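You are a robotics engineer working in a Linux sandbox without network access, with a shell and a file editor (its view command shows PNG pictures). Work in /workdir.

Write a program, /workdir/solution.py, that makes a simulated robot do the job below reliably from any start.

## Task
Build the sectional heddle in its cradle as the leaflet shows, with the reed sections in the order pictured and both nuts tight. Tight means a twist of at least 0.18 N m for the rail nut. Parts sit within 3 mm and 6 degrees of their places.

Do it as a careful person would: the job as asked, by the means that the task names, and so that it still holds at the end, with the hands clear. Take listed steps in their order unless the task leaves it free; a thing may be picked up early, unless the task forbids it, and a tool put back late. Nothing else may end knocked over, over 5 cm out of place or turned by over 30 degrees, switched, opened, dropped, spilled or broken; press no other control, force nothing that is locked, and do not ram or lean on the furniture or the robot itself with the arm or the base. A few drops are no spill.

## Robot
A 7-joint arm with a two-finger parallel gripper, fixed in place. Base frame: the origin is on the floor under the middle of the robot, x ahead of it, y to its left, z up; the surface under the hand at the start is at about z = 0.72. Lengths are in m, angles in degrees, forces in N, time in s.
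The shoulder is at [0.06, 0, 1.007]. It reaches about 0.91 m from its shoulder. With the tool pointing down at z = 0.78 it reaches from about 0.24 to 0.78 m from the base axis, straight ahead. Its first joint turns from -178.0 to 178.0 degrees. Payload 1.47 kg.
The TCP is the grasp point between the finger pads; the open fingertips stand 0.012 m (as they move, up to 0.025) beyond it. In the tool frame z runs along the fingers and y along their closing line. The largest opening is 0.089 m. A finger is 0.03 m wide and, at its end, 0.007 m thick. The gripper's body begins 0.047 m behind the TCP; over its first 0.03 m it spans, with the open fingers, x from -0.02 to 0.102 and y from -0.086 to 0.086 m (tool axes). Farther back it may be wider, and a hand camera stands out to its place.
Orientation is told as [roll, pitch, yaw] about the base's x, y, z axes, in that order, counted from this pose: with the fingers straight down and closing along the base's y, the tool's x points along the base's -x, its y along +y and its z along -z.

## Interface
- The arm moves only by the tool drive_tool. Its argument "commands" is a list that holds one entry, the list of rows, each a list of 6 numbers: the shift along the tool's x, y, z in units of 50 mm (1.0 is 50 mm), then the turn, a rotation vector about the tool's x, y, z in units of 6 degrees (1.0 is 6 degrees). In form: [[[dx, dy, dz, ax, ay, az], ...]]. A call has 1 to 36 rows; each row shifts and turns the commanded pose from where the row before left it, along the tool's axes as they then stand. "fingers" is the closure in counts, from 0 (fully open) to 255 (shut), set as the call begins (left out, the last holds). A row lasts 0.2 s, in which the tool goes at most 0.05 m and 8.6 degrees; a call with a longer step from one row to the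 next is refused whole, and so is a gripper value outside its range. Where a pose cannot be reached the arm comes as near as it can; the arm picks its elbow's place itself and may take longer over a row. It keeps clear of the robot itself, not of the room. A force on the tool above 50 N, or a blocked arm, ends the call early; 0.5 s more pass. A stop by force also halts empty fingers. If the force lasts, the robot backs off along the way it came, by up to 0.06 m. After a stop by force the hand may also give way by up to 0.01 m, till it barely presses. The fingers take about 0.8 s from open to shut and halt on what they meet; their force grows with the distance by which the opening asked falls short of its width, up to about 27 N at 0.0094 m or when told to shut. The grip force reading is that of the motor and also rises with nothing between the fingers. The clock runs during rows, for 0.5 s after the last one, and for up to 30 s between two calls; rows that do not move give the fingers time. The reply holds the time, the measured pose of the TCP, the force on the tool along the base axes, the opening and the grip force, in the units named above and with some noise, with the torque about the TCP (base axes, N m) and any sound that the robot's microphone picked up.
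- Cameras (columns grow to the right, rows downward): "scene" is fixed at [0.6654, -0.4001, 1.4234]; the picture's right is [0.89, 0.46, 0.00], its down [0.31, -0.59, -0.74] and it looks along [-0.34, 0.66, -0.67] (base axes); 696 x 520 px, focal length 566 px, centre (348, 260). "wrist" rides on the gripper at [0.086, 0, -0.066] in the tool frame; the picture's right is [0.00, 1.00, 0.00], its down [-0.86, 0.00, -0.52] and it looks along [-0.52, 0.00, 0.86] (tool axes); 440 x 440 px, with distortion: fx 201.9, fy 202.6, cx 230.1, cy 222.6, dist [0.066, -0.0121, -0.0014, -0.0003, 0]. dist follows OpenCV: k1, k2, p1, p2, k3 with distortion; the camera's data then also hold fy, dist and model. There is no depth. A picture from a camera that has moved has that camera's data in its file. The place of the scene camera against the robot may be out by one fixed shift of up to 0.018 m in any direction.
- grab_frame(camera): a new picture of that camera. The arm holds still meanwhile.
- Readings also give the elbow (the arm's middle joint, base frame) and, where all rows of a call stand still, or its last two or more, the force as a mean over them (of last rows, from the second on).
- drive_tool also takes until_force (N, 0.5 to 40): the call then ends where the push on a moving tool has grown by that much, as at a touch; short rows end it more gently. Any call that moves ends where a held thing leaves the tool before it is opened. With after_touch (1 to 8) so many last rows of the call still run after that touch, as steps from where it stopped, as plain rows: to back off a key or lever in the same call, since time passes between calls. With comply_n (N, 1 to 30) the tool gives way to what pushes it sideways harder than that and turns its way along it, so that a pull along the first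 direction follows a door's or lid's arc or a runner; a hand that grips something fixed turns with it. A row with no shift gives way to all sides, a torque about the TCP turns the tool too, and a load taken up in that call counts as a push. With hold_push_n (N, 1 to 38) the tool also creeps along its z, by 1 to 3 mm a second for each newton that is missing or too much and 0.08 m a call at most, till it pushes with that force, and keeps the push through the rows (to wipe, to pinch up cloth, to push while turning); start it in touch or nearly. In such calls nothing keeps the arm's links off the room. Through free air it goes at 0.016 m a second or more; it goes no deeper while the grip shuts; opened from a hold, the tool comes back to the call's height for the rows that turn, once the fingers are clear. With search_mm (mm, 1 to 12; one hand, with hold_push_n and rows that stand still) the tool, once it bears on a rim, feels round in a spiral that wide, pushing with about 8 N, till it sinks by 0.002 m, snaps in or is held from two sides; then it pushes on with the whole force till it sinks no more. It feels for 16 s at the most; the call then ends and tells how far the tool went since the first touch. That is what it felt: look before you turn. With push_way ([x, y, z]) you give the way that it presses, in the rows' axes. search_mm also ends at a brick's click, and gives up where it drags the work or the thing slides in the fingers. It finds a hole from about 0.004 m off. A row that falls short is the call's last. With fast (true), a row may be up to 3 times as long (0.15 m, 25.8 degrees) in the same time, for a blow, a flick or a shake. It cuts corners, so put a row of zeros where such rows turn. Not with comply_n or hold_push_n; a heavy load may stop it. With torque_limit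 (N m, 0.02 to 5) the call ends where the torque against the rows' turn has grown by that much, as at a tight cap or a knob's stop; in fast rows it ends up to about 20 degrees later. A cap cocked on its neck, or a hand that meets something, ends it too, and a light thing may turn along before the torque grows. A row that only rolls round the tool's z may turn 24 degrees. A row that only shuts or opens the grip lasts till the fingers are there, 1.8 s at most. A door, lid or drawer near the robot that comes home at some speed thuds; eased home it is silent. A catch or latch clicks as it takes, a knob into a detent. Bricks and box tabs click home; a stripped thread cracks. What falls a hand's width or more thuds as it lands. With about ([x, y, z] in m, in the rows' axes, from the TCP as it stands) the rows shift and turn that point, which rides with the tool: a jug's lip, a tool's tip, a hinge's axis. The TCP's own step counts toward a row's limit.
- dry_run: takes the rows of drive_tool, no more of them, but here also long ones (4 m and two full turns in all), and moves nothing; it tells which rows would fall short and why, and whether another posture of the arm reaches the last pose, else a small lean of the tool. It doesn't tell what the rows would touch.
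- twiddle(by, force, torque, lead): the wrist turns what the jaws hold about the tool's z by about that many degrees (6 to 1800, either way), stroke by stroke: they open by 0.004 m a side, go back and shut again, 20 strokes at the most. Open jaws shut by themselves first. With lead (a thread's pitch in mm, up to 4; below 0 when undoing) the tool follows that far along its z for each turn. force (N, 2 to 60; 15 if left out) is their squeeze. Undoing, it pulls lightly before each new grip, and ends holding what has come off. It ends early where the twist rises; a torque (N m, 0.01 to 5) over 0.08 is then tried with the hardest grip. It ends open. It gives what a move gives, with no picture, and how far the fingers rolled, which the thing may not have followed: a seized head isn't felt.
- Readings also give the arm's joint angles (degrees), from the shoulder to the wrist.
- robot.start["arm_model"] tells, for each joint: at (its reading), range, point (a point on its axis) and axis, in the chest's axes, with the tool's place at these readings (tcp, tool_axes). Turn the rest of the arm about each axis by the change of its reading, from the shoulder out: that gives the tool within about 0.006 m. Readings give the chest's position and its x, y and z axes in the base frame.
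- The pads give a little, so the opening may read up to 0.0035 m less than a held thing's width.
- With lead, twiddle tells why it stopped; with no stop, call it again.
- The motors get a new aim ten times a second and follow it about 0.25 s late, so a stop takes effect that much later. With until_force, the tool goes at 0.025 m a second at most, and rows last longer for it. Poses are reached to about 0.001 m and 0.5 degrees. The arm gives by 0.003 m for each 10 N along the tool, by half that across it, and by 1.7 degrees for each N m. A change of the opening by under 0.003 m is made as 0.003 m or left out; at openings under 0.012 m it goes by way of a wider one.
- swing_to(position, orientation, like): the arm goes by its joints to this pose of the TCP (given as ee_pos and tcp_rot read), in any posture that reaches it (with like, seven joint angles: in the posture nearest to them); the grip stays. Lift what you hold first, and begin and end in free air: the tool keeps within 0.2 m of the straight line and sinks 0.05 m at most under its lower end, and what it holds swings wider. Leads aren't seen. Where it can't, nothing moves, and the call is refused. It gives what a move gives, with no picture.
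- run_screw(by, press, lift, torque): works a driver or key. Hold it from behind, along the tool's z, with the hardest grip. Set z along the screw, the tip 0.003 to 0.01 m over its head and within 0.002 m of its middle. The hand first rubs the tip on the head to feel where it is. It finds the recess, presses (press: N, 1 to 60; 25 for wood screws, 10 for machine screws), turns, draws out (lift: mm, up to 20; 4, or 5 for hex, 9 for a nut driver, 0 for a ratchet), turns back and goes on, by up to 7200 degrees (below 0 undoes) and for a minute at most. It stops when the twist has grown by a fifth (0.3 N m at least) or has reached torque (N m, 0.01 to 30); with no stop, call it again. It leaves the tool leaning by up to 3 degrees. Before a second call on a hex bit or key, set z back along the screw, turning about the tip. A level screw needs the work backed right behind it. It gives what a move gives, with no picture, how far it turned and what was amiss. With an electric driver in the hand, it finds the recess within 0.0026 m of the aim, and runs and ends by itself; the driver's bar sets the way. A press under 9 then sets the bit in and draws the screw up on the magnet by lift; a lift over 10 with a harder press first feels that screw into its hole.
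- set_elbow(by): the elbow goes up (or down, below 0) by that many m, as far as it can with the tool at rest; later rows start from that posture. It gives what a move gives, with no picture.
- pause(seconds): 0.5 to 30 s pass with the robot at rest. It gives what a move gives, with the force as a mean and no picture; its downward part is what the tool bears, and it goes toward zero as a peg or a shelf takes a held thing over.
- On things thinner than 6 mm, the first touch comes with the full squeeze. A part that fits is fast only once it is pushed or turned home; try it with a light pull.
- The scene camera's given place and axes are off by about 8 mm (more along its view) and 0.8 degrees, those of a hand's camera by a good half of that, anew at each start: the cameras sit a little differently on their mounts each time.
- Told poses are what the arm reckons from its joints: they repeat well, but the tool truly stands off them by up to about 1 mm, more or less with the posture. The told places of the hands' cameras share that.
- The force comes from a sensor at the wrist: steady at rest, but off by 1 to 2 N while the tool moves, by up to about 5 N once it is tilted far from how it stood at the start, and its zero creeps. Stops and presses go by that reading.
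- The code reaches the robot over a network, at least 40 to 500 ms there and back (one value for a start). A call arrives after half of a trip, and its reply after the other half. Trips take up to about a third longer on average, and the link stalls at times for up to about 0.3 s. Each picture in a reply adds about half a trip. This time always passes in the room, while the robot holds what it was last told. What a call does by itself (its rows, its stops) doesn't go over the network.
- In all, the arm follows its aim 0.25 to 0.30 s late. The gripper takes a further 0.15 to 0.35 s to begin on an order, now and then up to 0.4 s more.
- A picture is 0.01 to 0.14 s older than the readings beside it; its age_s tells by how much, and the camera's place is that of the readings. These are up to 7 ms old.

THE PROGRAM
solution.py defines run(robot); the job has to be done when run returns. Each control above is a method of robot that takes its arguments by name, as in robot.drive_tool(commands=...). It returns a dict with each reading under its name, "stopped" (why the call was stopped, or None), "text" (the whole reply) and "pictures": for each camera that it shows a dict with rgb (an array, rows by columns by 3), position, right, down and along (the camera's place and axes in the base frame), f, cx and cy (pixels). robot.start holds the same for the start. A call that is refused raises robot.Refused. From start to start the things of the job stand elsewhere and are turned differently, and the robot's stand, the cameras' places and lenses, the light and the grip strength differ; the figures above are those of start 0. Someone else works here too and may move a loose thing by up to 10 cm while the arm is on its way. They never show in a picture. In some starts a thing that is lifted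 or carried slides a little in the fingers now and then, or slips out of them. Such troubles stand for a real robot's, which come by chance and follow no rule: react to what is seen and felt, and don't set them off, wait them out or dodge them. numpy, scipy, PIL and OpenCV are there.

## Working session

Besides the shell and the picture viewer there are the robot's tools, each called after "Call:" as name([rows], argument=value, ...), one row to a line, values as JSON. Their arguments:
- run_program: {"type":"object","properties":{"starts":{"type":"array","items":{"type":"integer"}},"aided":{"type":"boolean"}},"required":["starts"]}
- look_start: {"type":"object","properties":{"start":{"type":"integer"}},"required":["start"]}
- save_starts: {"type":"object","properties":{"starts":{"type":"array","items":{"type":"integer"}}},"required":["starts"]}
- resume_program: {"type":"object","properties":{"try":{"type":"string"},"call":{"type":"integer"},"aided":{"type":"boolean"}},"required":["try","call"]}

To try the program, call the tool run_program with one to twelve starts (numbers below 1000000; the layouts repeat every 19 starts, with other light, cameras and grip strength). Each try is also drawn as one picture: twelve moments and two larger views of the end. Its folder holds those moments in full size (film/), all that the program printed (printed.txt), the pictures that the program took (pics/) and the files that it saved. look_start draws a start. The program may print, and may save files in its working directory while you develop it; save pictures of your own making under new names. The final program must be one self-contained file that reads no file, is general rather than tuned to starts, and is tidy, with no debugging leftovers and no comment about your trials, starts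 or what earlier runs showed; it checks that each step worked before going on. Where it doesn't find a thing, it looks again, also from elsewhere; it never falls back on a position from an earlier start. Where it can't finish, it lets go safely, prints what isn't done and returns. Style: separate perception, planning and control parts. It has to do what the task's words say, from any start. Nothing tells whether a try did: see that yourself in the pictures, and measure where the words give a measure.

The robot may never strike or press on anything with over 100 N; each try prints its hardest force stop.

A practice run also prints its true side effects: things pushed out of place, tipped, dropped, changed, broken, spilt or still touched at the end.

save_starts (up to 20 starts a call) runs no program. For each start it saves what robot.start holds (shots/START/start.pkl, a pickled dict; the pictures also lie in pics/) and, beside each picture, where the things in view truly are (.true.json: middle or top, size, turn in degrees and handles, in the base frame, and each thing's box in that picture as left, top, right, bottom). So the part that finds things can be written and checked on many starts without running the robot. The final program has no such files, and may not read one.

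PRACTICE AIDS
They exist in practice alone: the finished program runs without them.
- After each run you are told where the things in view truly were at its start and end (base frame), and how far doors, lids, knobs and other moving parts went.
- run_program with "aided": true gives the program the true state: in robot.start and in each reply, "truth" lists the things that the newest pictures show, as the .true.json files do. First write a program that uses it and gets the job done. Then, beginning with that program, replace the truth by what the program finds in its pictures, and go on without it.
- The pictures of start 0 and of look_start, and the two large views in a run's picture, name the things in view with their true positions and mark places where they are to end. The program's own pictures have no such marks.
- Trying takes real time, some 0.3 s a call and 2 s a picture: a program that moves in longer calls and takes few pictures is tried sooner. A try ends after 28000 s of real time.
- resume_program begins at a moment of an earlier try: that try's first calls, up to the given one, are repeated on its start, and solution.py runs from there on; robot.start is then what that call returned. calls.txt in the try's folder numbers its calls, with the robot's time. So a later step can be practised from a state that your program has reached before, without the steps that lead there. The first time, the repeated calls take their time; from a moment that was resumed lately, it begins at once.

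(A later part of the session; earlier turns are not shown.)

View /workdir/v/s0.png

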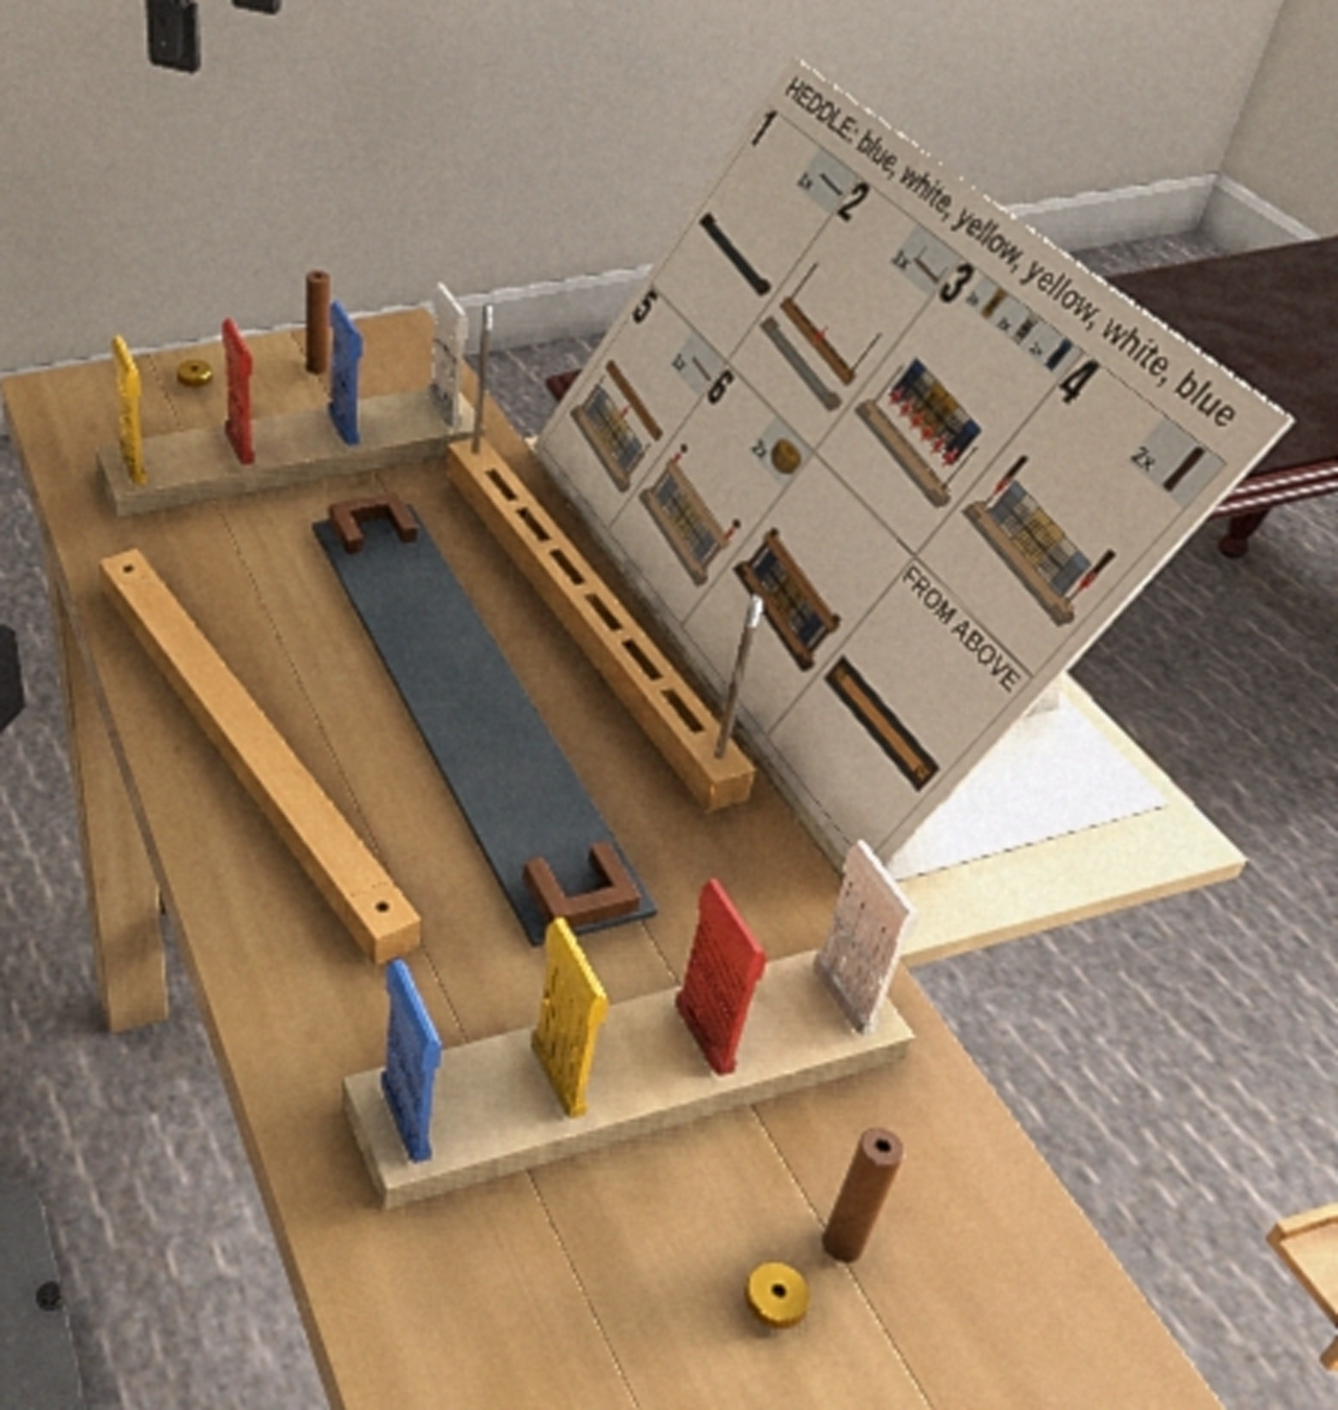

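View /workdir/v/w0.png

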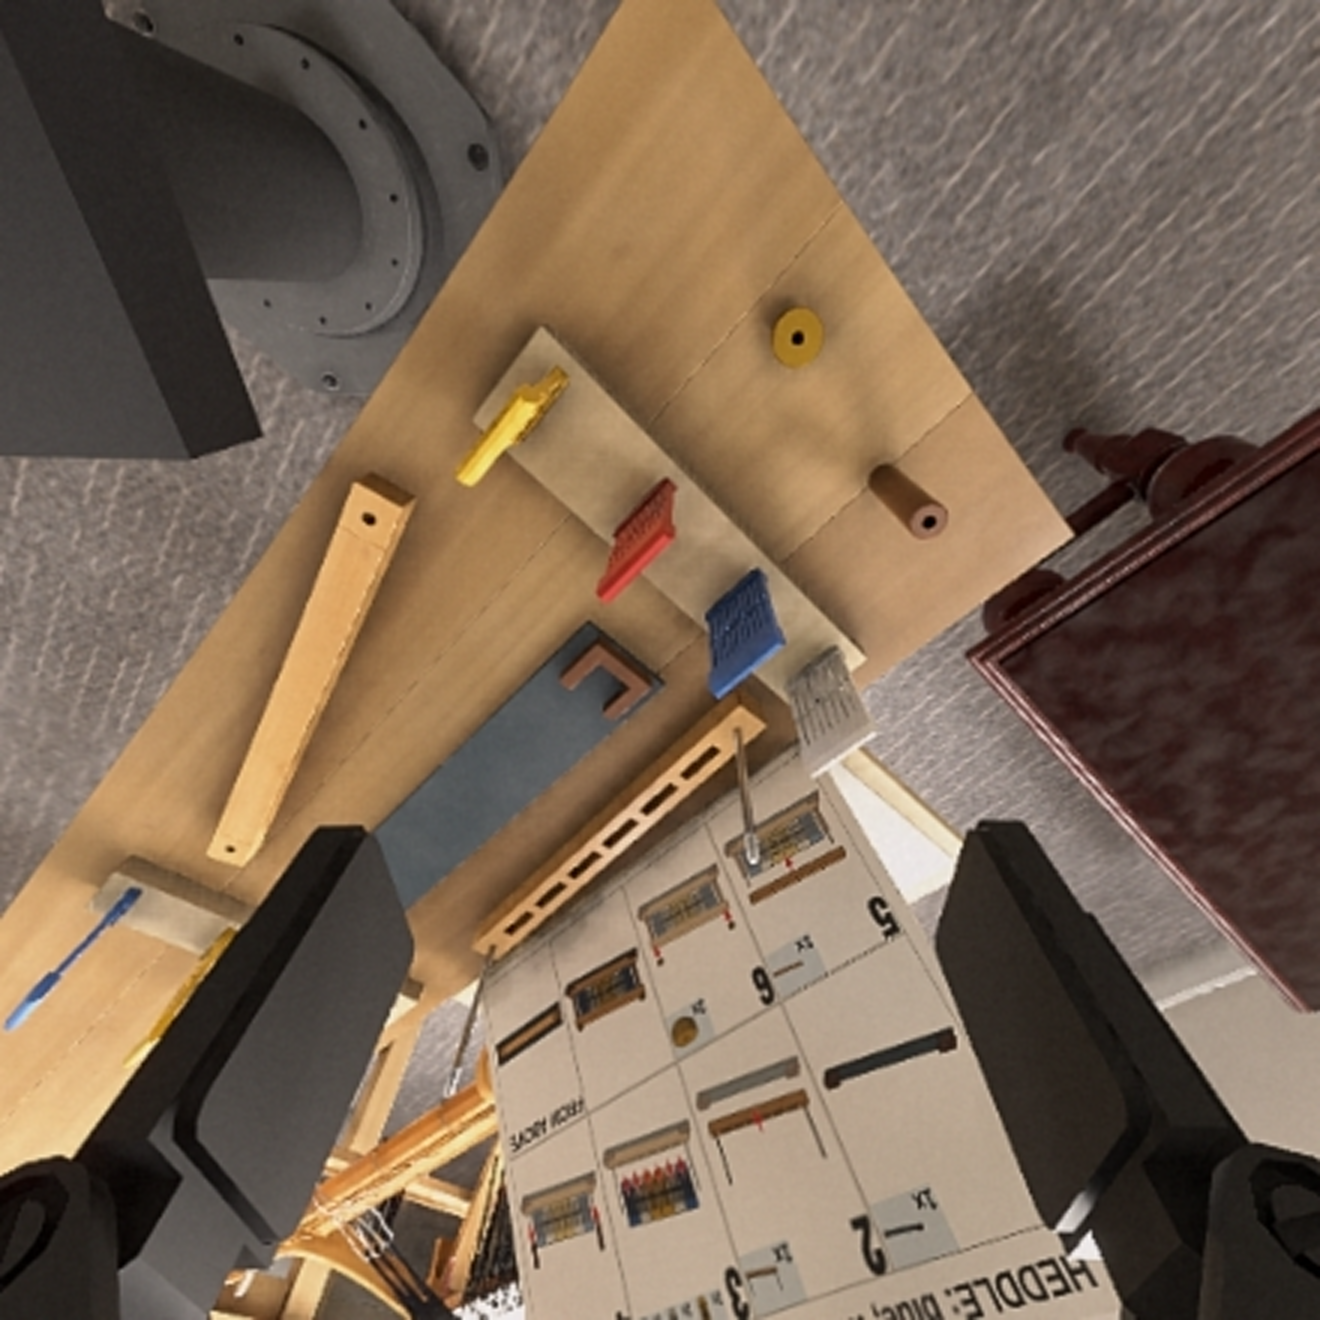

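View /workdir/v/sc0.png

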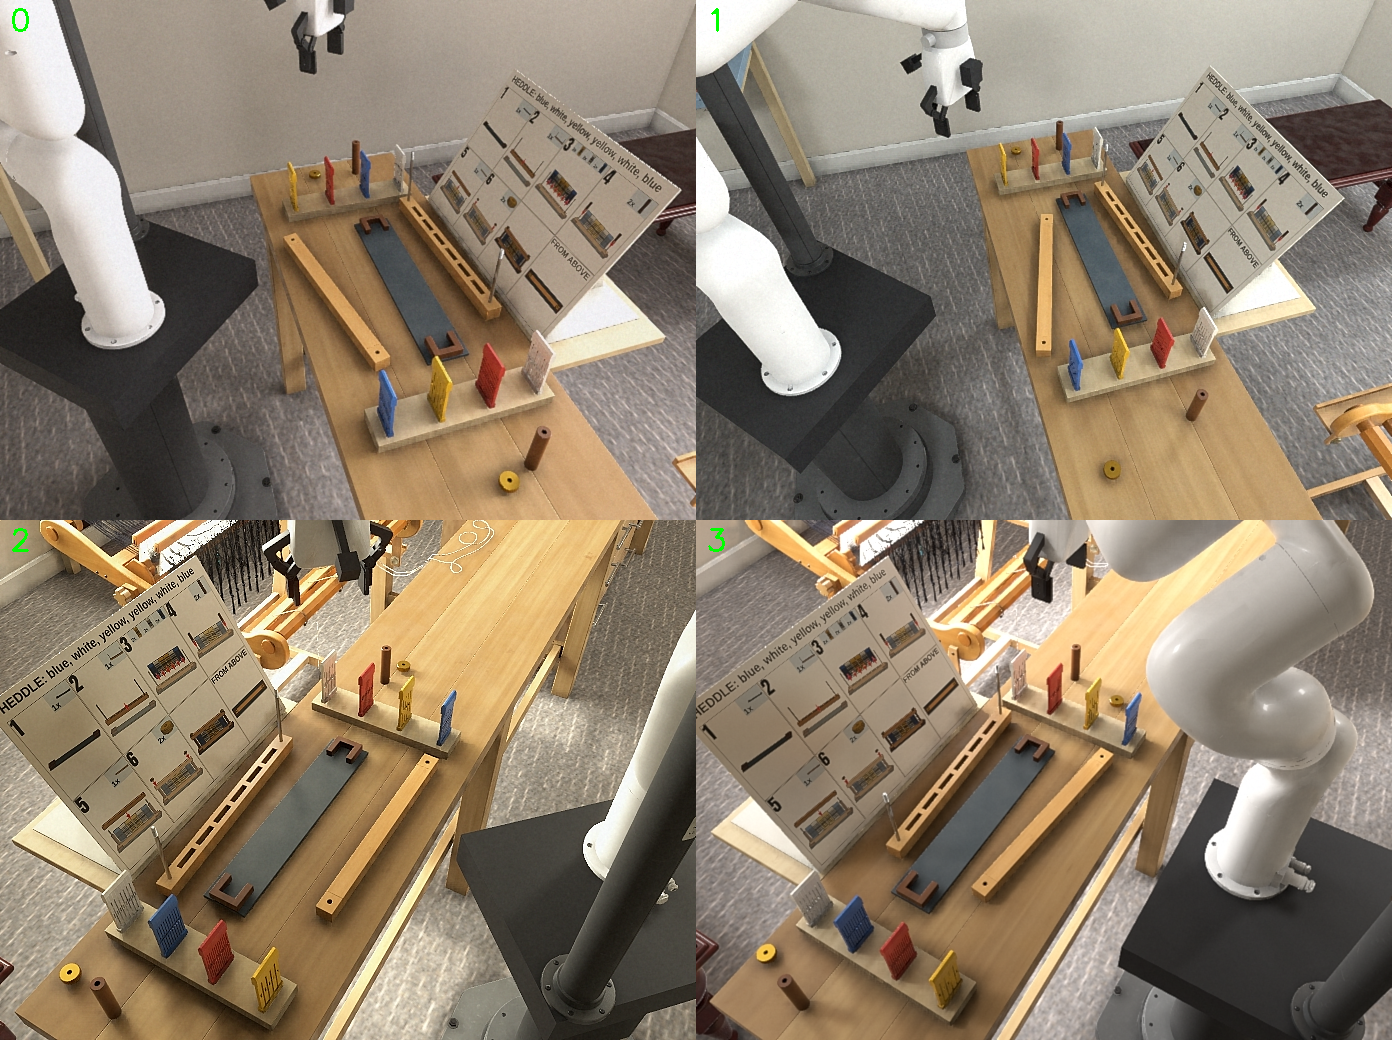

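View /workdir/v/sc1.png

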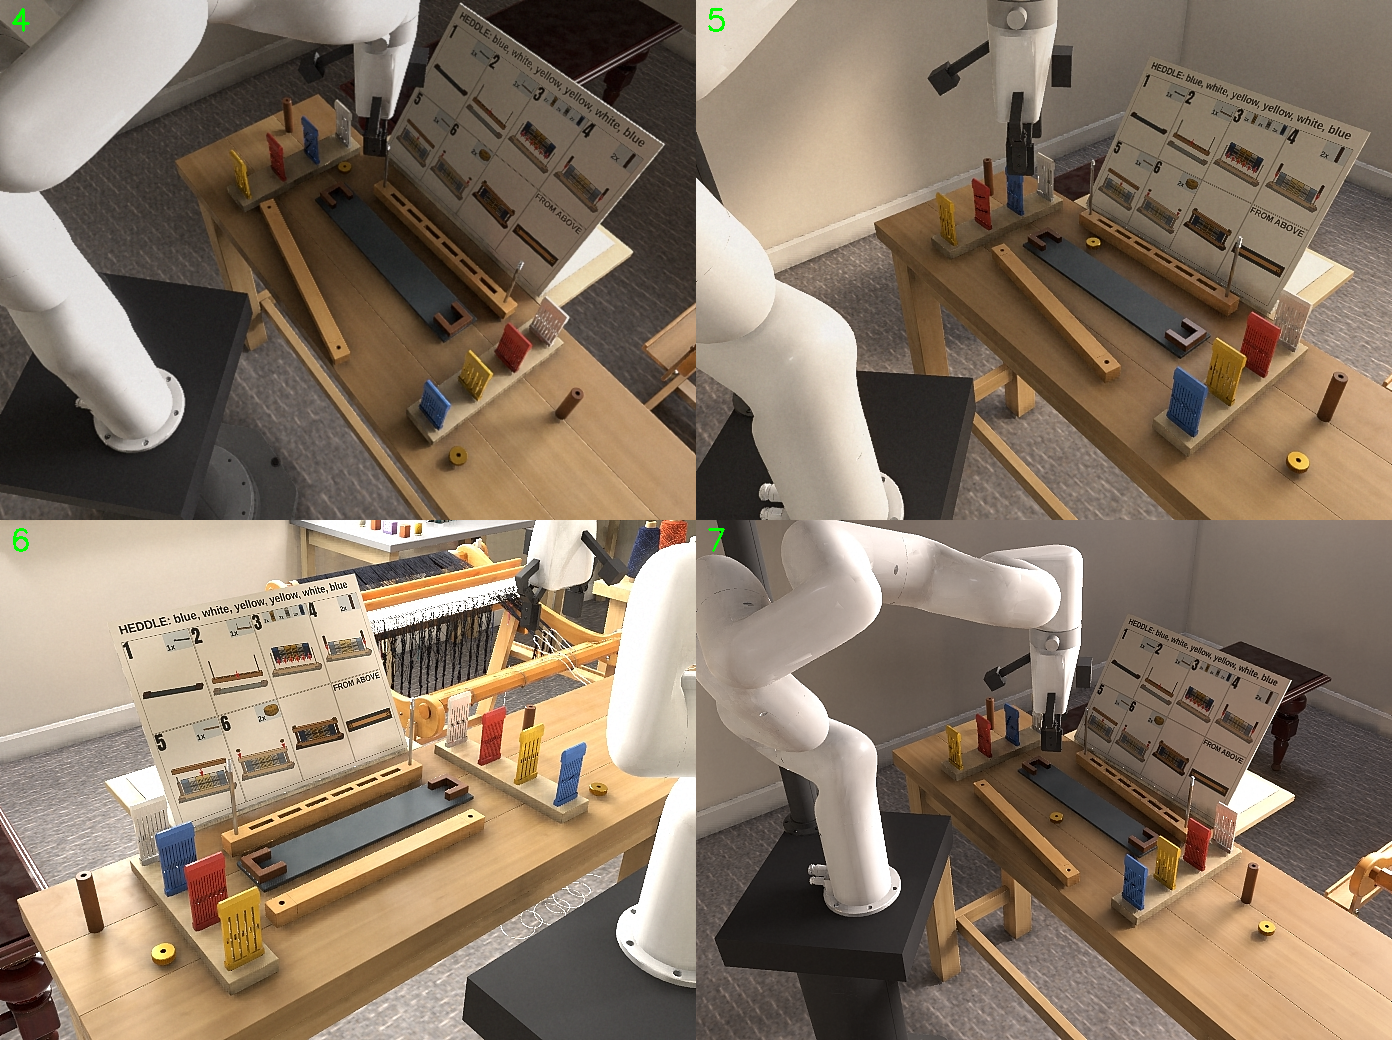

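View /workdir/v/sc2.png

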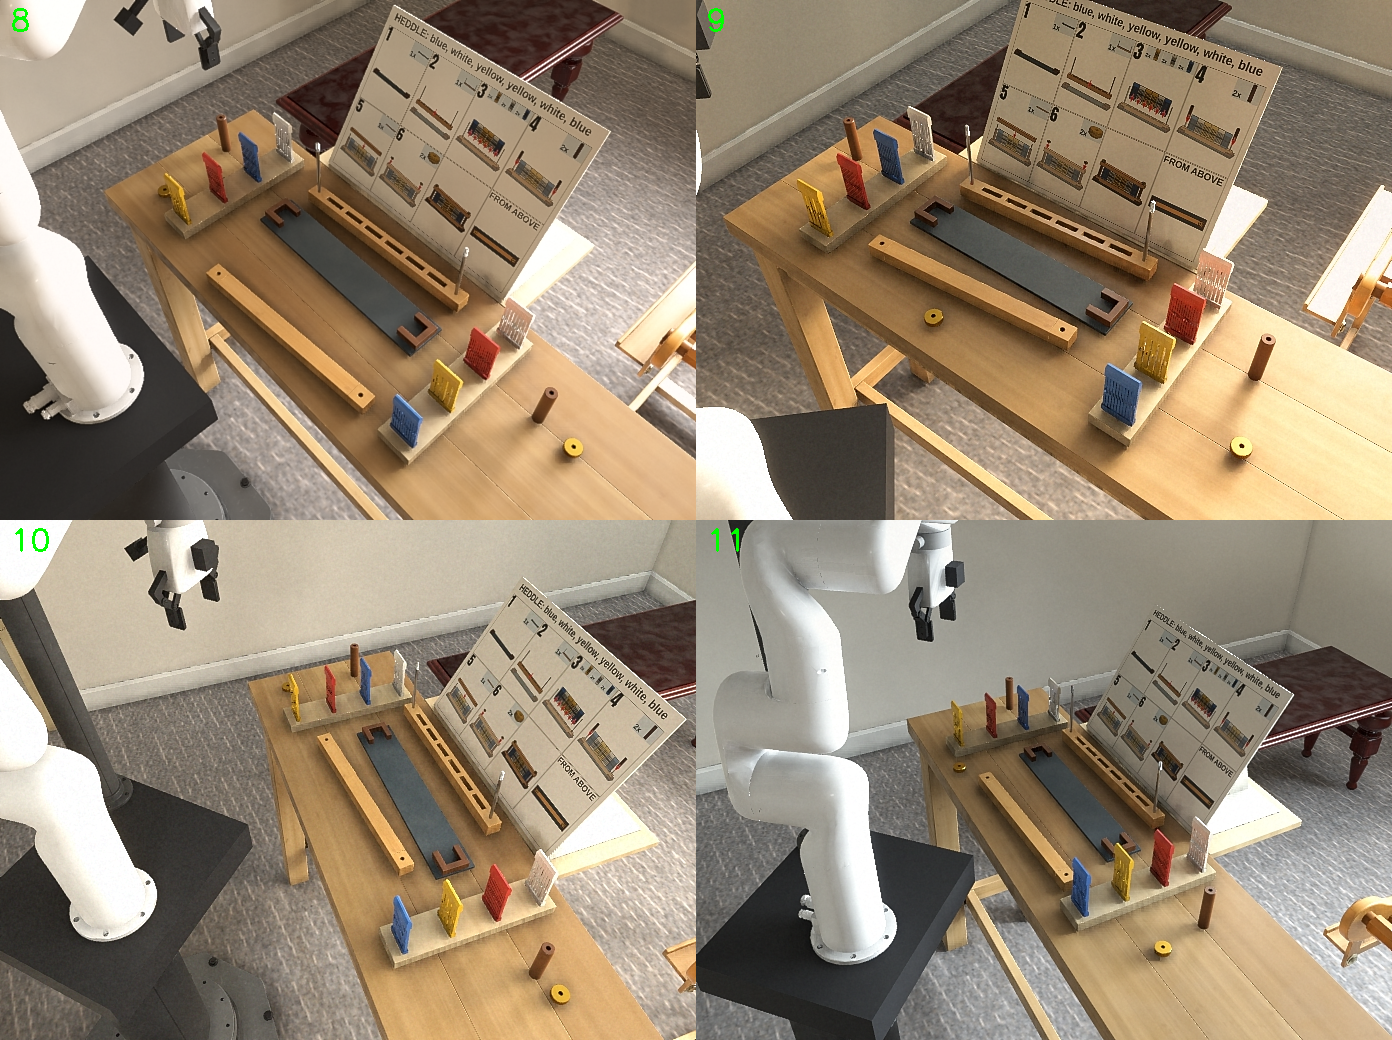

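View /workdir/v/sc3.png

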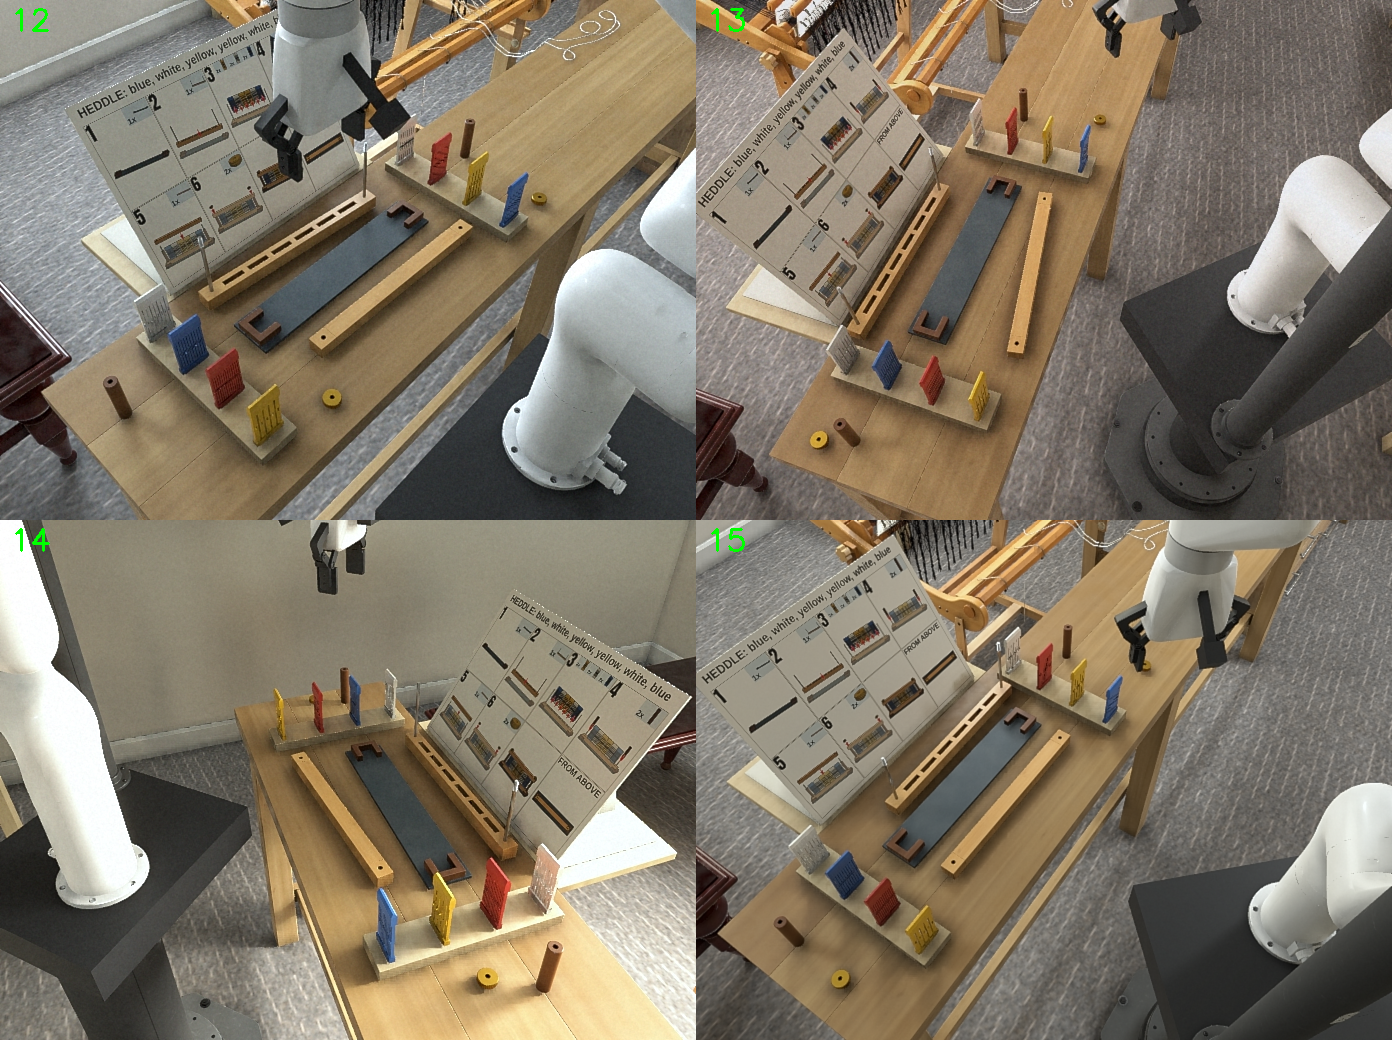

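View /workdir/v/sc4.png

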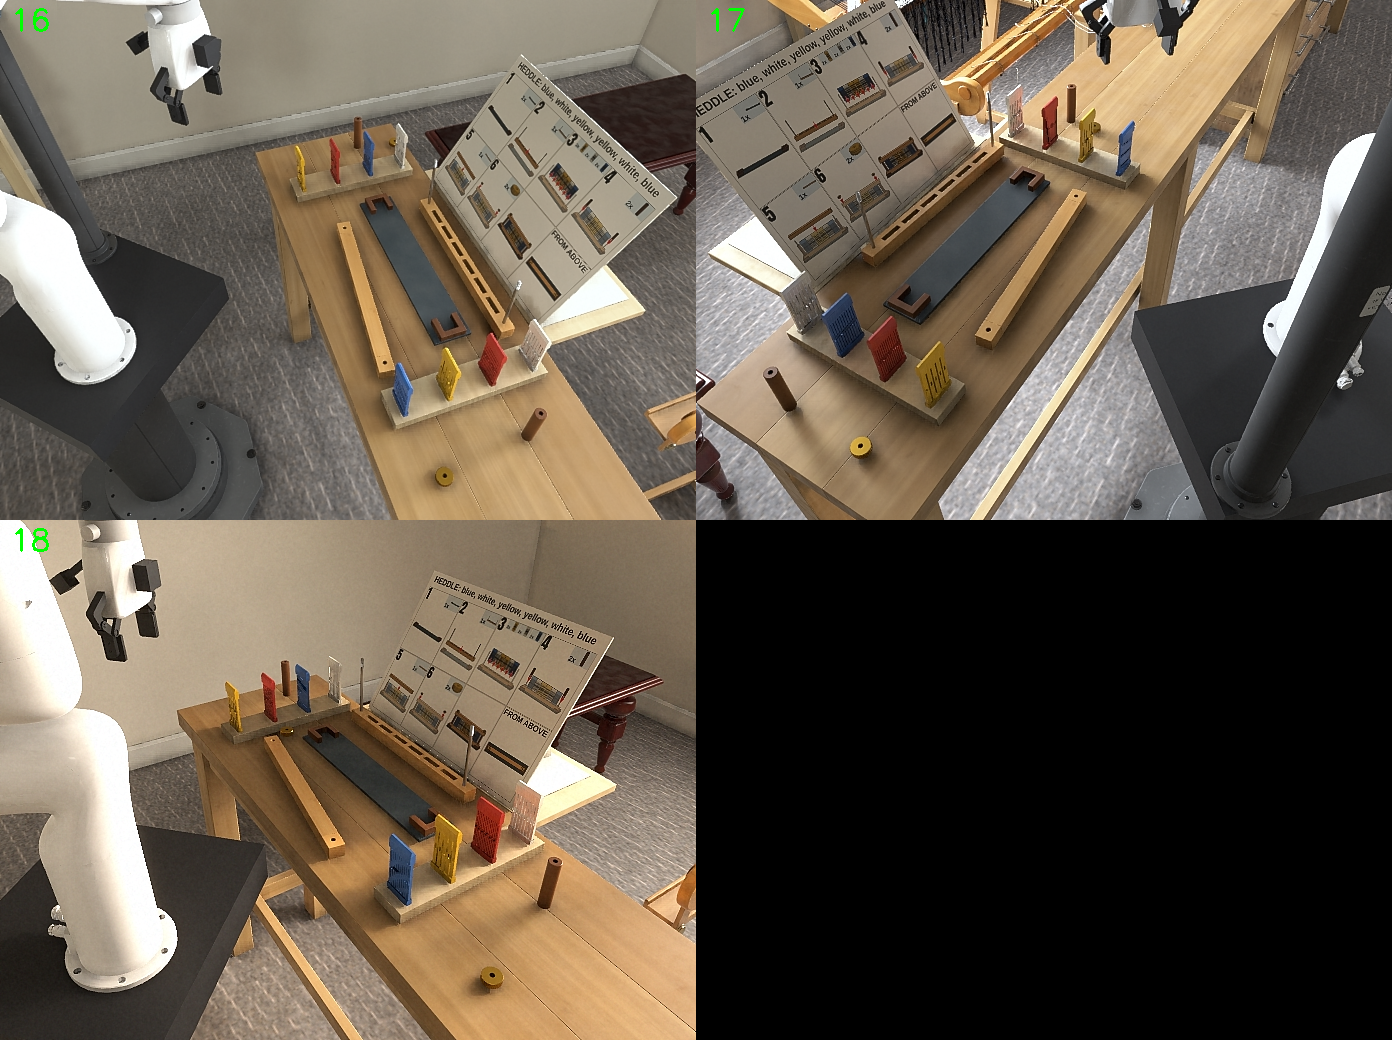

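```bash
cd /workdir; python3 -c "
import json,numpy as np,pickle
for i in range(19):
    T={}
    L=[]
    for c in ['scene','wrist']:
        for t in json.load(open(f'shots/{i}/pics/000_{c}.true.json'))['things']:
            L.append(((t['name'],tuple(t['centre'])),t))
    T=dict(L)
    cr=[t for t in T.values() if t['name']=='heddle cradle'][0]
    a=np.radians(cr['yaw']);R=np.array([[np.cos(a),np.sin(a)],[-np.sin(a),np.cos(a)]])
    print(i,'cradle',cr['centre'],cr['yaw'],cr['size'],'base in cradle',(R@-np.array(cr['centre'][:2])).round(3))
    s=''
    for k in sorted(T):
        t=T[k]
        if t is cr: continue
        p=R@(np.array(t['centre'][:2])-cr['centre'][:2])
        s+=' %s(%d,%d,%d)'%(t['name'][:3]+t['name'].split()[1][0],p[0]*1000,p[1]*1000,(t['yaw']-cr['yaw']+90)%180-90)
    print(s)
"
```

```text
0 cradle [0.417, 0.304, 0.73] -45.0 [0.364, 0.07, 0.021] base in cradle [-0.08 -0.51]
 blur(-265,14,0) blur(265,-135,0) endp(-369,30,0) endp(369,30,0) gror(-2,-134,11) rain(-379,-61,71) rain(385,-12,-68) redr(-265,-60,0) stur(-45,96,4) whir(-265,89,0) whir(264,90,0) yelr(-265,-135,0) yelr(265,-60,0)
1 cradle [0.382, 0.481, 0.73] -45.0 [0.364, 0.07, 0.021] base in cradle [ 0.07 -0.61]
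 blur(-265,14,0) blur(265,-135,0) endp(-370,29,0) endp(369,30,0) gror(38,-120,-17) rain(-381,-80,-65) rain(416,-123,76) redr(-265,-60,0) stur(-22,89,6) whir(-265,89,0) whir(265,89,0) yelr(-265,-135,0) yelr(265,-60,0)
2 cradle [0.276, 0.446, 0.73] -45.0 [0.364, 0.07, 0.021] base in cradle [ 0.12  -0.511]
 blur(-265,14,0) blur(265,-135,0) endp(-369,28,0) endp(370,29,0) gror(41,-133,-1) rain(-359,109,-42) rain(421,15,-67) redr(265,14,0) sech(0,243,0) stur(-36,89,3) whir(-265,89,0) whir(265,89,0) yelr(-264,-135,0) yelr(265,-60,0)
3 cradle [0.46, 0.12, 0.73] -90.0 [0.364, 0.07, 0.021] base in cradle [ 0.12 -0.46]
 blur(265,-135,0) blur(-265,14,0) endp(370,29,0) endp(-370,29,0) gror(45,-100,-6) rain(347,-71,45) rain(-344,118,-37) redr(265,14,0) sech(0,243,0) stur(41,79,3) whir(265,90,0) whir(-265,90,0) yelr(-265,-134,0) yelr(265,-60,0)
4 cradle [0.382, 0.34, 0.73] -45.0 [0.364, 0.07, 0.021] base in cradle [-0.03  -0.511]
 blur(-264,14,0) blur(265,-135,0) endp(-369,28,0) endp(370,29,0) gror(-51,-149,-11) rain(-212,55,9) rain(328,-137,-25) redr(-264,-60,0) redr(265,14,0) sech(0,243,0) stur(36,79,1) whir(-265,89,0) whir(265,89,0) yelr(-264,-135,0) yelr(265,-60,0)
5 cradle [0.346, 0.446, 0.73] -45.0 [0.364, 0.07, 0.021] base in cradle [ 0.071 -0.56 ]
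 blur(-265,14,0) blur(265,-135,0) endp(-369,29,0) endp(370,29,0) gror(-22,-108,-9) rain(-101,62,-7) rain(388,-64,39) redr(-264,-60,0) redr(265,14,0) stur(0,105,0) whir(-265,89,0) whir(265,89,0) yelr(-264,-135,0) yelr(265,-60,0)
6 cradle [0.46, 0.12, 0.73] -90.0 [0.364, 0.07, 0.021] base in cradle [ 0.12 -0.46]
 blur(265,-135,0) blur(-265,14,0) endp(370,29,0) endp(-370,29,0) gror(-32,-84,0) rain(347,-134,-66) rain(-327,-63,2) redr(265,14,0) stur(-8,69,1) whir(265,90,0) whir(-265,90,0) yelr(-265,-134,0) yelr(265,-60,0)
7 cradle [0.417, 0.304, 0.73] -45.0 [0.364, 0.07, 0.021] base in cradle [-0.08 -0.51]
 blur(-265,14,0) blur(265,-135,0) endp(-369,30,0) endp(369,30,0) gror(-12,-152,-6) rain(0,-77,-77) rain(434,-1,-71) redr(-265,-60,0) redr(264,15,0) sech(0,243,0) stur(38,86,-4) whir(-265,89,0) whir(264,90,0) yelr(-265,-135,0) yelr(265,-60,0)
8 cradle [0.46, -0.08, 0.73] -90.0 [0.364, 0.07, 0.021] base in cradle [-0.08 -0.46]
 blur(264,-135,0) blur(-265,14,0) endp(370,29,0) endp(-370,29,0) gror(30,-150,4) rain(-347,-119,-70) rain(430,25,18) redr(-265,-59,0) stur(5,80,3) whir(264,90,0) whir(-265,90,0) yelr(-265,-134,0) yelr(264,-60,0)Traceback (most recent call last):
  File "<string>", line 10, in <module>
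    cr=[t for t in T.values() if t['name']=='heddle cradle'][0]
       ~~~~~~~~~~~~~~~~~~~~~~~~~~~~~~~~~~~~~~~~~~~~~~~~~~~~~^^^
IndexError: list index out of range
```

```bash
cd /workdir; python3 -c "
import json,numpy as np,pickle
for i in range(19):
    L=[]
    for c in ['scene','wrist']:
        for t in json.load(open(f'shots/{i}/pics/000_{c}.true.json'))['things']:
            L.append(((t['name'],tuple(t['centre'])),t))
    T=dict(L)
    if i==2:
        for t in T.values():
            if t['name'].startswith('sec'): print(t)
    cr=[t for t in T.values() if t['name']=='heddle cradle']
    if not cr:
        print(i,[(t['name'],t['centre'],t['yaw']) for t in T.values()]);continue
    cr=cr[0]
    a=np.radians(cr['yaw']);R=np.array([[np.cos(a),np.sin(a)],[-np.sin(a),np.cos(a)]])
    print(i,'cradle',cr['centre'],cr['yaw'],'base in cradle',(R@-np.array(cr['centre'][:2])).round(3),end='')
    s=''
    for k in sorted(T):
        t=T[k]
        if t is cr or 'reed' in t['name']: continue
        p=R@(np.array(t['centre'][:2])-cr['centre'][:2])
        s+=' %s(%d,%d,%d)'%(t['name'][:3]+t['name'].split()[1][0],p[0]*1000,p[1]*1000,(t['yaw']-cr['yaw']+90)%180-90)
    print(s)
"
```

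```text
0 cradle [0.417, 0.304, 0.73] -45.0 base in cradle [-0.08 -0.51] endp(-369,30,0) endp(369,30,0) gror(-2,-134,11) rain(-379,-61,71) rain(385,-12,-68) stur(-45,96,4)
1 cradle [0.382, 0.481, 0.73] -45.0 base in cradle [ 0.07 -0.61] endp(-370,29,0) endp(369,30,0) gror(38,-120,-17) rain(-381,-80,-65) rain(416,-123,76) stur(-22,89,6)
{'name': 'sectional heddle leaflet', 'centre': [0.448, 0.618, 0.853], 'size': [0.42, 0.193, 0.265], 'yaw': -45.0, 'tilt': 0, 'foot_top_z': [0.72, 0.985], 'box': [256, 40, 466, 389]}
2 cradle [0.276, 0.446, 0.73] -45.0 base in cradle [ 0.12  -0.511] endp(-369,28,0) endp(370,29,0) gror(41,-133,-1) rain(-359,109,-42) rain(421,15,-67) sech(0,243,0) stur(-36,89,3)
3 cradle [0.46, 0.12, 0.73] -90.0 base in cradle [ 0.12 -0.46] endp(370,29,0) endp(-370,29,0) gror(45,-100,-6) rain(347,-71,45) rain(-344,118,-37) sech(0,243,0) stur(41,79,3)
4 cradle [0.382, 0.34, 0.73] -45.0 base in cradle [-0.03  -0.511] endp(-369,28,0) endp(370,29,0) gror(-51,-149,-11) rain(-212,55,9) rain(328,-137,-25) sech(0,243,0) stur(36,79,1)
5 cradle [0.346, 0.446, 0.73] -45.0 base in cradle [ 0.071 -0.56 ] endp(-369,29,0) endp(370,29,0) gror(-22,-108,-9) rain(-101,62,-7) rain(388,-64,39) stur(0,105,0)
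6 cradle [0.46, 0.12, 0.73] -90.0 base in cradle [ 0.12 -0.46] endp(370,29,0) endp(-370,29,0) gror(-32,-84,0) rain(347,-134,-66) rain(-327,-63,2) stur(-8,69,1)
7 cradle [0.417, 0.304, 0.73] -45.0 base in cradle [-0.08 -0.51] endp(-369,30,0) endp(369,30,0) gror(-12,-152,-6) rain(0,-77,-77) rain(434,-1,-71) sech(0,243,0) stur(38,86,-4)
8 cradle [0.46, -0.08, 0.73] -90.0 base in cradle [-0.08 -0.46] endp(370,29,0) endp(-370,29,0) gror(30,-150,4) rain(-347,-119,-70) rain(430,25,18) stur(5,80,3)
9 [('studded rail', [0.412, 0.502, 0.789], -41.0), ('blue reed section', [0.169, 0.644, 0.775], -45.0), ('white reed section', [0.597, 0.322, 0.775], -45.0), ('yellow reed section', [0.063, 0.537, 0.775], -45.0), ('yellow reed section', [0.491, 0.216, 0.775], -45.0), ('white reed section', [0.222, 0.697, 0.775], -45.0), ('blue reed section', [0.438, 0.163, 0.775], -45.0), ('end post', [0.106, 0.728, 0.759], -45.0), ('end post', [0.629, 0.205, 0.759], -45.0), ('grooved rail', [0.273, 0.395, 0.731], -39.0), ('rail nut', [0.223, 0.352, 0.726], -18.0), ('rail nut', [0.575, 0.105, 0.726], 15.0), ('red reed section', [0.116, 0.59, 0.775], -45.0)]
10 [('studded rail', [0.42, 0.506, 0.789], -44.0), ('blue reed section', [0.205, 0.608, 0.775], -45.0), ('white reed section', [0.633, 0.286, 0.775], -45.0), ('yellow reed section', [0.099, 0.502, 0.775], -45.0), ('yellow reed section', [0.527, 0.18, 0.775], -45.0), ('white reed section', [0.258, 0.661, 0.775], -45.0), ('blue reed section', [0.474, 0.127, 0.775], -45.0), ('end post', [0.141, 0.693, 0.759], -45.0), ('end post', [0.665, 0.17, 0.759], -45.0), ('grooved rail', [0.308, 0.36, 0.731], -40.0), ('rail nut', [0.032, 0.586, 0.726], -126.0), ('rail nut', [0.701, 0.15, 0.726], 42.0), ('red reed section', [0.152, 0.555, 0.775], -45.0)]
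11 cradle [0.276, 0.445, 0.73] -45.0 base in cradle [ 0.12 -0.51] endp(-370,29,0) endp(369,30,0) gror(38,-126,2) rain(-189,-164,87) rain(386,-57,-89) stur(-30,94,2)
12 cradle [0.46, -0.03, 0.73] -90.0 base in cradle [-0.03 -0.46] endp(370,29,0) endp(-370,29,0) gror(39,-87,-1) rain(-170,-154,80) rain(356,-139,-30) sech(0,243,0) stur(-17,82,-4)
13 [('studded rail', [0.424, 0.521, 0.789], -46.0), ('blue reed section', [0.205, 0.608, 0.775], -45.0), ('white reed section', [0.633, 0.287, 0.775], -45.0), ('yellow reed section', [0.099, 0.502, 0.775], -45.0), ('yellow reed section', [0.527, 0.181, 0.775], -45.0), ('white reed section', [0.258, 0.661, 0.775], -45.0), ('blue reed section', [0.474, 0.127, 0.775], -45.0), ('end post', [0.141, 0.693, 0.759], -45.0), ('end post', [0.665, 0.17, 0.759], -45.0), ('grooved rail', [0.299, 0.324, 0.731], -34.0), ('rail nut', [0.162, 0.738, 0.726], -8.0), ('rail nut', [0.583, 0.026, 0.726], -22.0), ('red reed section', [0.58, 0.234, 0.775], -45.0)]
14 cradle [0.382, 0.34, 0.73] -45.0 base in cradle [-0.03  -0.511] endp(-369,28,0) endp(370,29,0) gror(-18,-107,6) rain(-390,-31,-43) rain(340,-31,14) sech(0,243,0) stur(-4,100,1)
15 cradle [0.417, 0.445, 0.73] -45.0 base in cradle [ 0.02 -0.61] endp(-369,30,0) endp(369,30,0) gror(9,-86,0) rain(-375,-65,-32) rain(430,-120,-20) stur(47,70,1)
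16 [('studded rail', [0.542, 0.447, 0.789], -46.0), ('blue reed section', [0.276, 0.608, 0.775], -45.0), ('white reed section', [0.704, 0.286, 0.775], -45.0), ('yellow reed section', [0.17, 0.502, 0.775], -45.0), ('yellow reed section', [0.598, 0.18, 0.775], -45.0), ('white reed section', [0.329, 0.661, 0.775], -45.0), ('blue reed section', [0.544, 0.127, 0.775], -45.0), ('end post', [0.212, 0.693, 0.759], -45.0), ('end post', [0.735, 0.17, 0.759], -45.0), ('grooved rail', [0.402, 0.303, 0.731], 128.0), ('rail nut', [0.287, 0.737, 0.726], 24.0), ('rail nut', [0.642, 0.055, 0.726], -114.0), ('red reed section', [0.223, 0.555, 0.775], -45.0)]
17 cradle [0.382, 0.41, 0.73] -45.0 base in cradle [ 0.02 -0.56] endp(-370,29,0) endp(369,30,0) gror(2,-117,6) rain(-369,-94,12) rain(363,-24,16) stur(41,102,-2)
18 cradle [0.276, 0.446, 0.73] -45.0 base in cradle [ 0.12  -0.511] endp(-369,28,0) endp(370,29,0) gror(-24,-126,-10) rain(-214,-52,87) rain(422,-116,40) stur(-25,98,0)
```

Call:
look_start(start=9)

```text
time: 0.0
ee_pos: [-0.0042, 0.4106, 1.043]
tcp_rot: [0.0, 0.0, 0.0]
wrist_force: [0.0, 0.0, 0.0]
ft_torque: [0.0, 0.0, 0.0]
finger_gap: 0.0889
grip_force: 0.1
joint angles: [98.1, -12.3, 0.7, 117.4, 0.1, 74.9, -81.3]
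elbow: [0.0611, -0.0111, 1.304]
chest position: [0.0, 0.0002, 1.007]
chest axes: [[1.0, 0.0004, 0.0], [-0.0004, 1.0, 0.0], [0.0, 0.0, 1.0]]
pictures: runs/002_start9/pics/000_scene.png, runs/002_start9/pics/000_wrist.png
```

View /workdir/runs/002_start9/pics/000_scene.png

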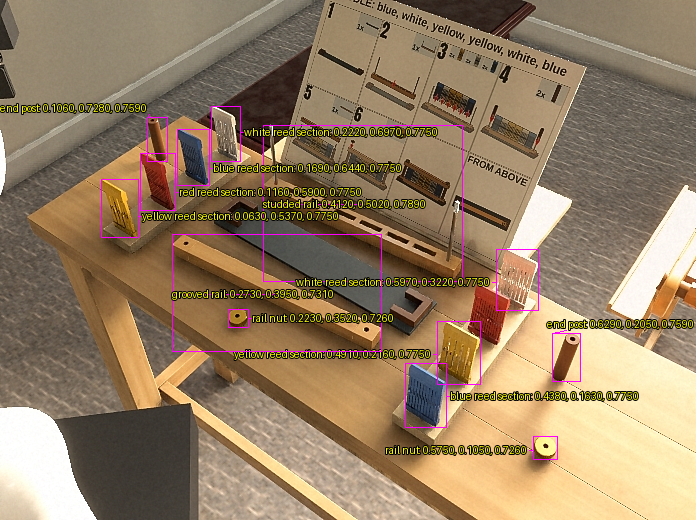

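```bash
cd /workdir; cat > dev/base0.py <<'EOF'
import numpy as np, cv2, pickle, time
from scipy.spatial.transform import Rotation as Rot
R0=np.diag([-1.,1,-1])
def Rz(a): return Rot.from_euler('z',a,degrees=True).as_matrix()
def Ry(a): return Rot.from_euler('y',a,degrees=True).as_matrix()
def Rx(a): return Rot.from_euler('x',a,degrees=True).as_matrix()
class A:
    def __init__(s,robot):
        s.r=robot; s.last=robot.start; s.log=[]
    def pose(s):
        return np.array(s.last['ee_pos']), Rot.from_euler('xyz',s.last['tcp_rot'],degrees=True).as_matrix()@R0
    def rows(s,p0,Ra,p1,Rb,step=.04):
        rv=Rot.from_matrix(Ra.T@Rb).as_rotvec()
        n=max(1,int(np.ceil(max(np.linalg.norm(p1-p0)/step,np.degrees(np.linalg.norm(rv))/8))))
        out=[];R=Ra
        for i in range(n):
            out.append(list(R.T@(p1-p0)/n/.05)+list(np.degrees(rv)/n/6))
            R=R@Rot.from_rotvec(rv/n).as_matrix()
        return [[float(x) for x in r] for r in out]
    def go(s,p,R,step=.04,**k):
        p0,Ra=s.pose()
        rows=s.rows(p0,Ra,np.array(p),R,step)
        t=time.time()
        for i in range(0,len(rows),36):
            s.last=s.r.drive_tool(commands=[rows[i:i+36]],**k)
        q,Q=s.pose()
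        print('go err',((q-p)*1000).round(2),np.degrees(Rot.from_matrix(Q@R.T).as_rotvec()).round(2),s.last['stopped'],'F',s.last['wrist_force'],'gap',s.last['finger_gap'],'J',s.last['joint angles'],'t',s.last['time'],list(s.last.get('pictures',{})),round(time.time()-t,1))
        return s.last
    def pic(s,name,cam='wrist'):
        r=s.r.grab_frame(camera=cam); s.last=r
        s.log.append((name,r)); return r
    def save(s,n='log.pkl'):
        pickle.dump(s.log,open(n,'wb'))
EOF
cat dev/base0.py > solution.py; cat >> solution.py <<'EOF'
def run(robot):
    a=A(robot)
    print(robot.start.keys(), [x for x in dir(robot) if not x.startswith('_')])
    C=np.array([.417,.304,0]); Y=-45
    def P(u,v,z): return C+Rz(Y)@np.array([u,v,z])
    def O(yaw,tilt=0): return Rz(Y+yaw)@R0@Ry(tilt)
    # yaw 0: camera on the -u side looking +u
    a.go(P(-.2,0,1.02),O(0)); print(a.last['text'])
    r=a.pic('a'); print(r['text'], r.keys())
    a.go(P(-.1,-.02,1.02),O(0,25)); a.pic('b')
    a.go(P(-.1,-.02,1.02),O(0,-25)); a.pic('c')
    a.go(P(-.12,0,.90),O(0)); a.pic('d')
    a.go(P(-.14,0,.79),O(0),fingers=100); a.pic('cradle_end')
    a.go(P(.12,0,.79),O(0),fingers=200); a.pic('cradle_end2')
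    a.go(P(-.04,.06,.80),O(0),fingers=255); a.pic('pockets')
    a.go(P(-.04,.06,.90),O(0),fingers=150); a.pic('x')
    a.go(P(.10,.08,.89),O(0)); a.pic('stud')
    a.go(P(.265,-.06,.89),O(0),fingers=0); a.pic('x')
    a.go(P(.265,-.06,.86),O(0),fingers=50); a.pic('reedtop')
    a.go(P(.37,.03,.87),O(0),fingers=0); a.pic('post')
    a.go(P(.265,-.15,.90),O(0)); 
    a.go(P(.265,-.15,.90),O(60));  a.pic('reed')
    a.go(P(.265,-.15,.87),O(60));  a.pic('reed')
    a.go(P(.1,-.0,.95),O(60)); 
    a.go(P(.1,.1,.95),O(60,-30));  a.pic('leaf')
    a.go(P(.0,.1,.95),O(60,-30));  a.pic('leaf')
    a.go(P(.0,.0,1.0),O(60)); 
    a.go(P(.0,.0,1.0),O(-20)); 
    a.go(P(.0,.0,1.0),O(-90)); a.pic('back')
    a.go(P(.0,.0,1.0),O(-180)); a.pic('back')
    a.pic('scene','scene')
    a.save()
EOF
```

```text
(no output)
```

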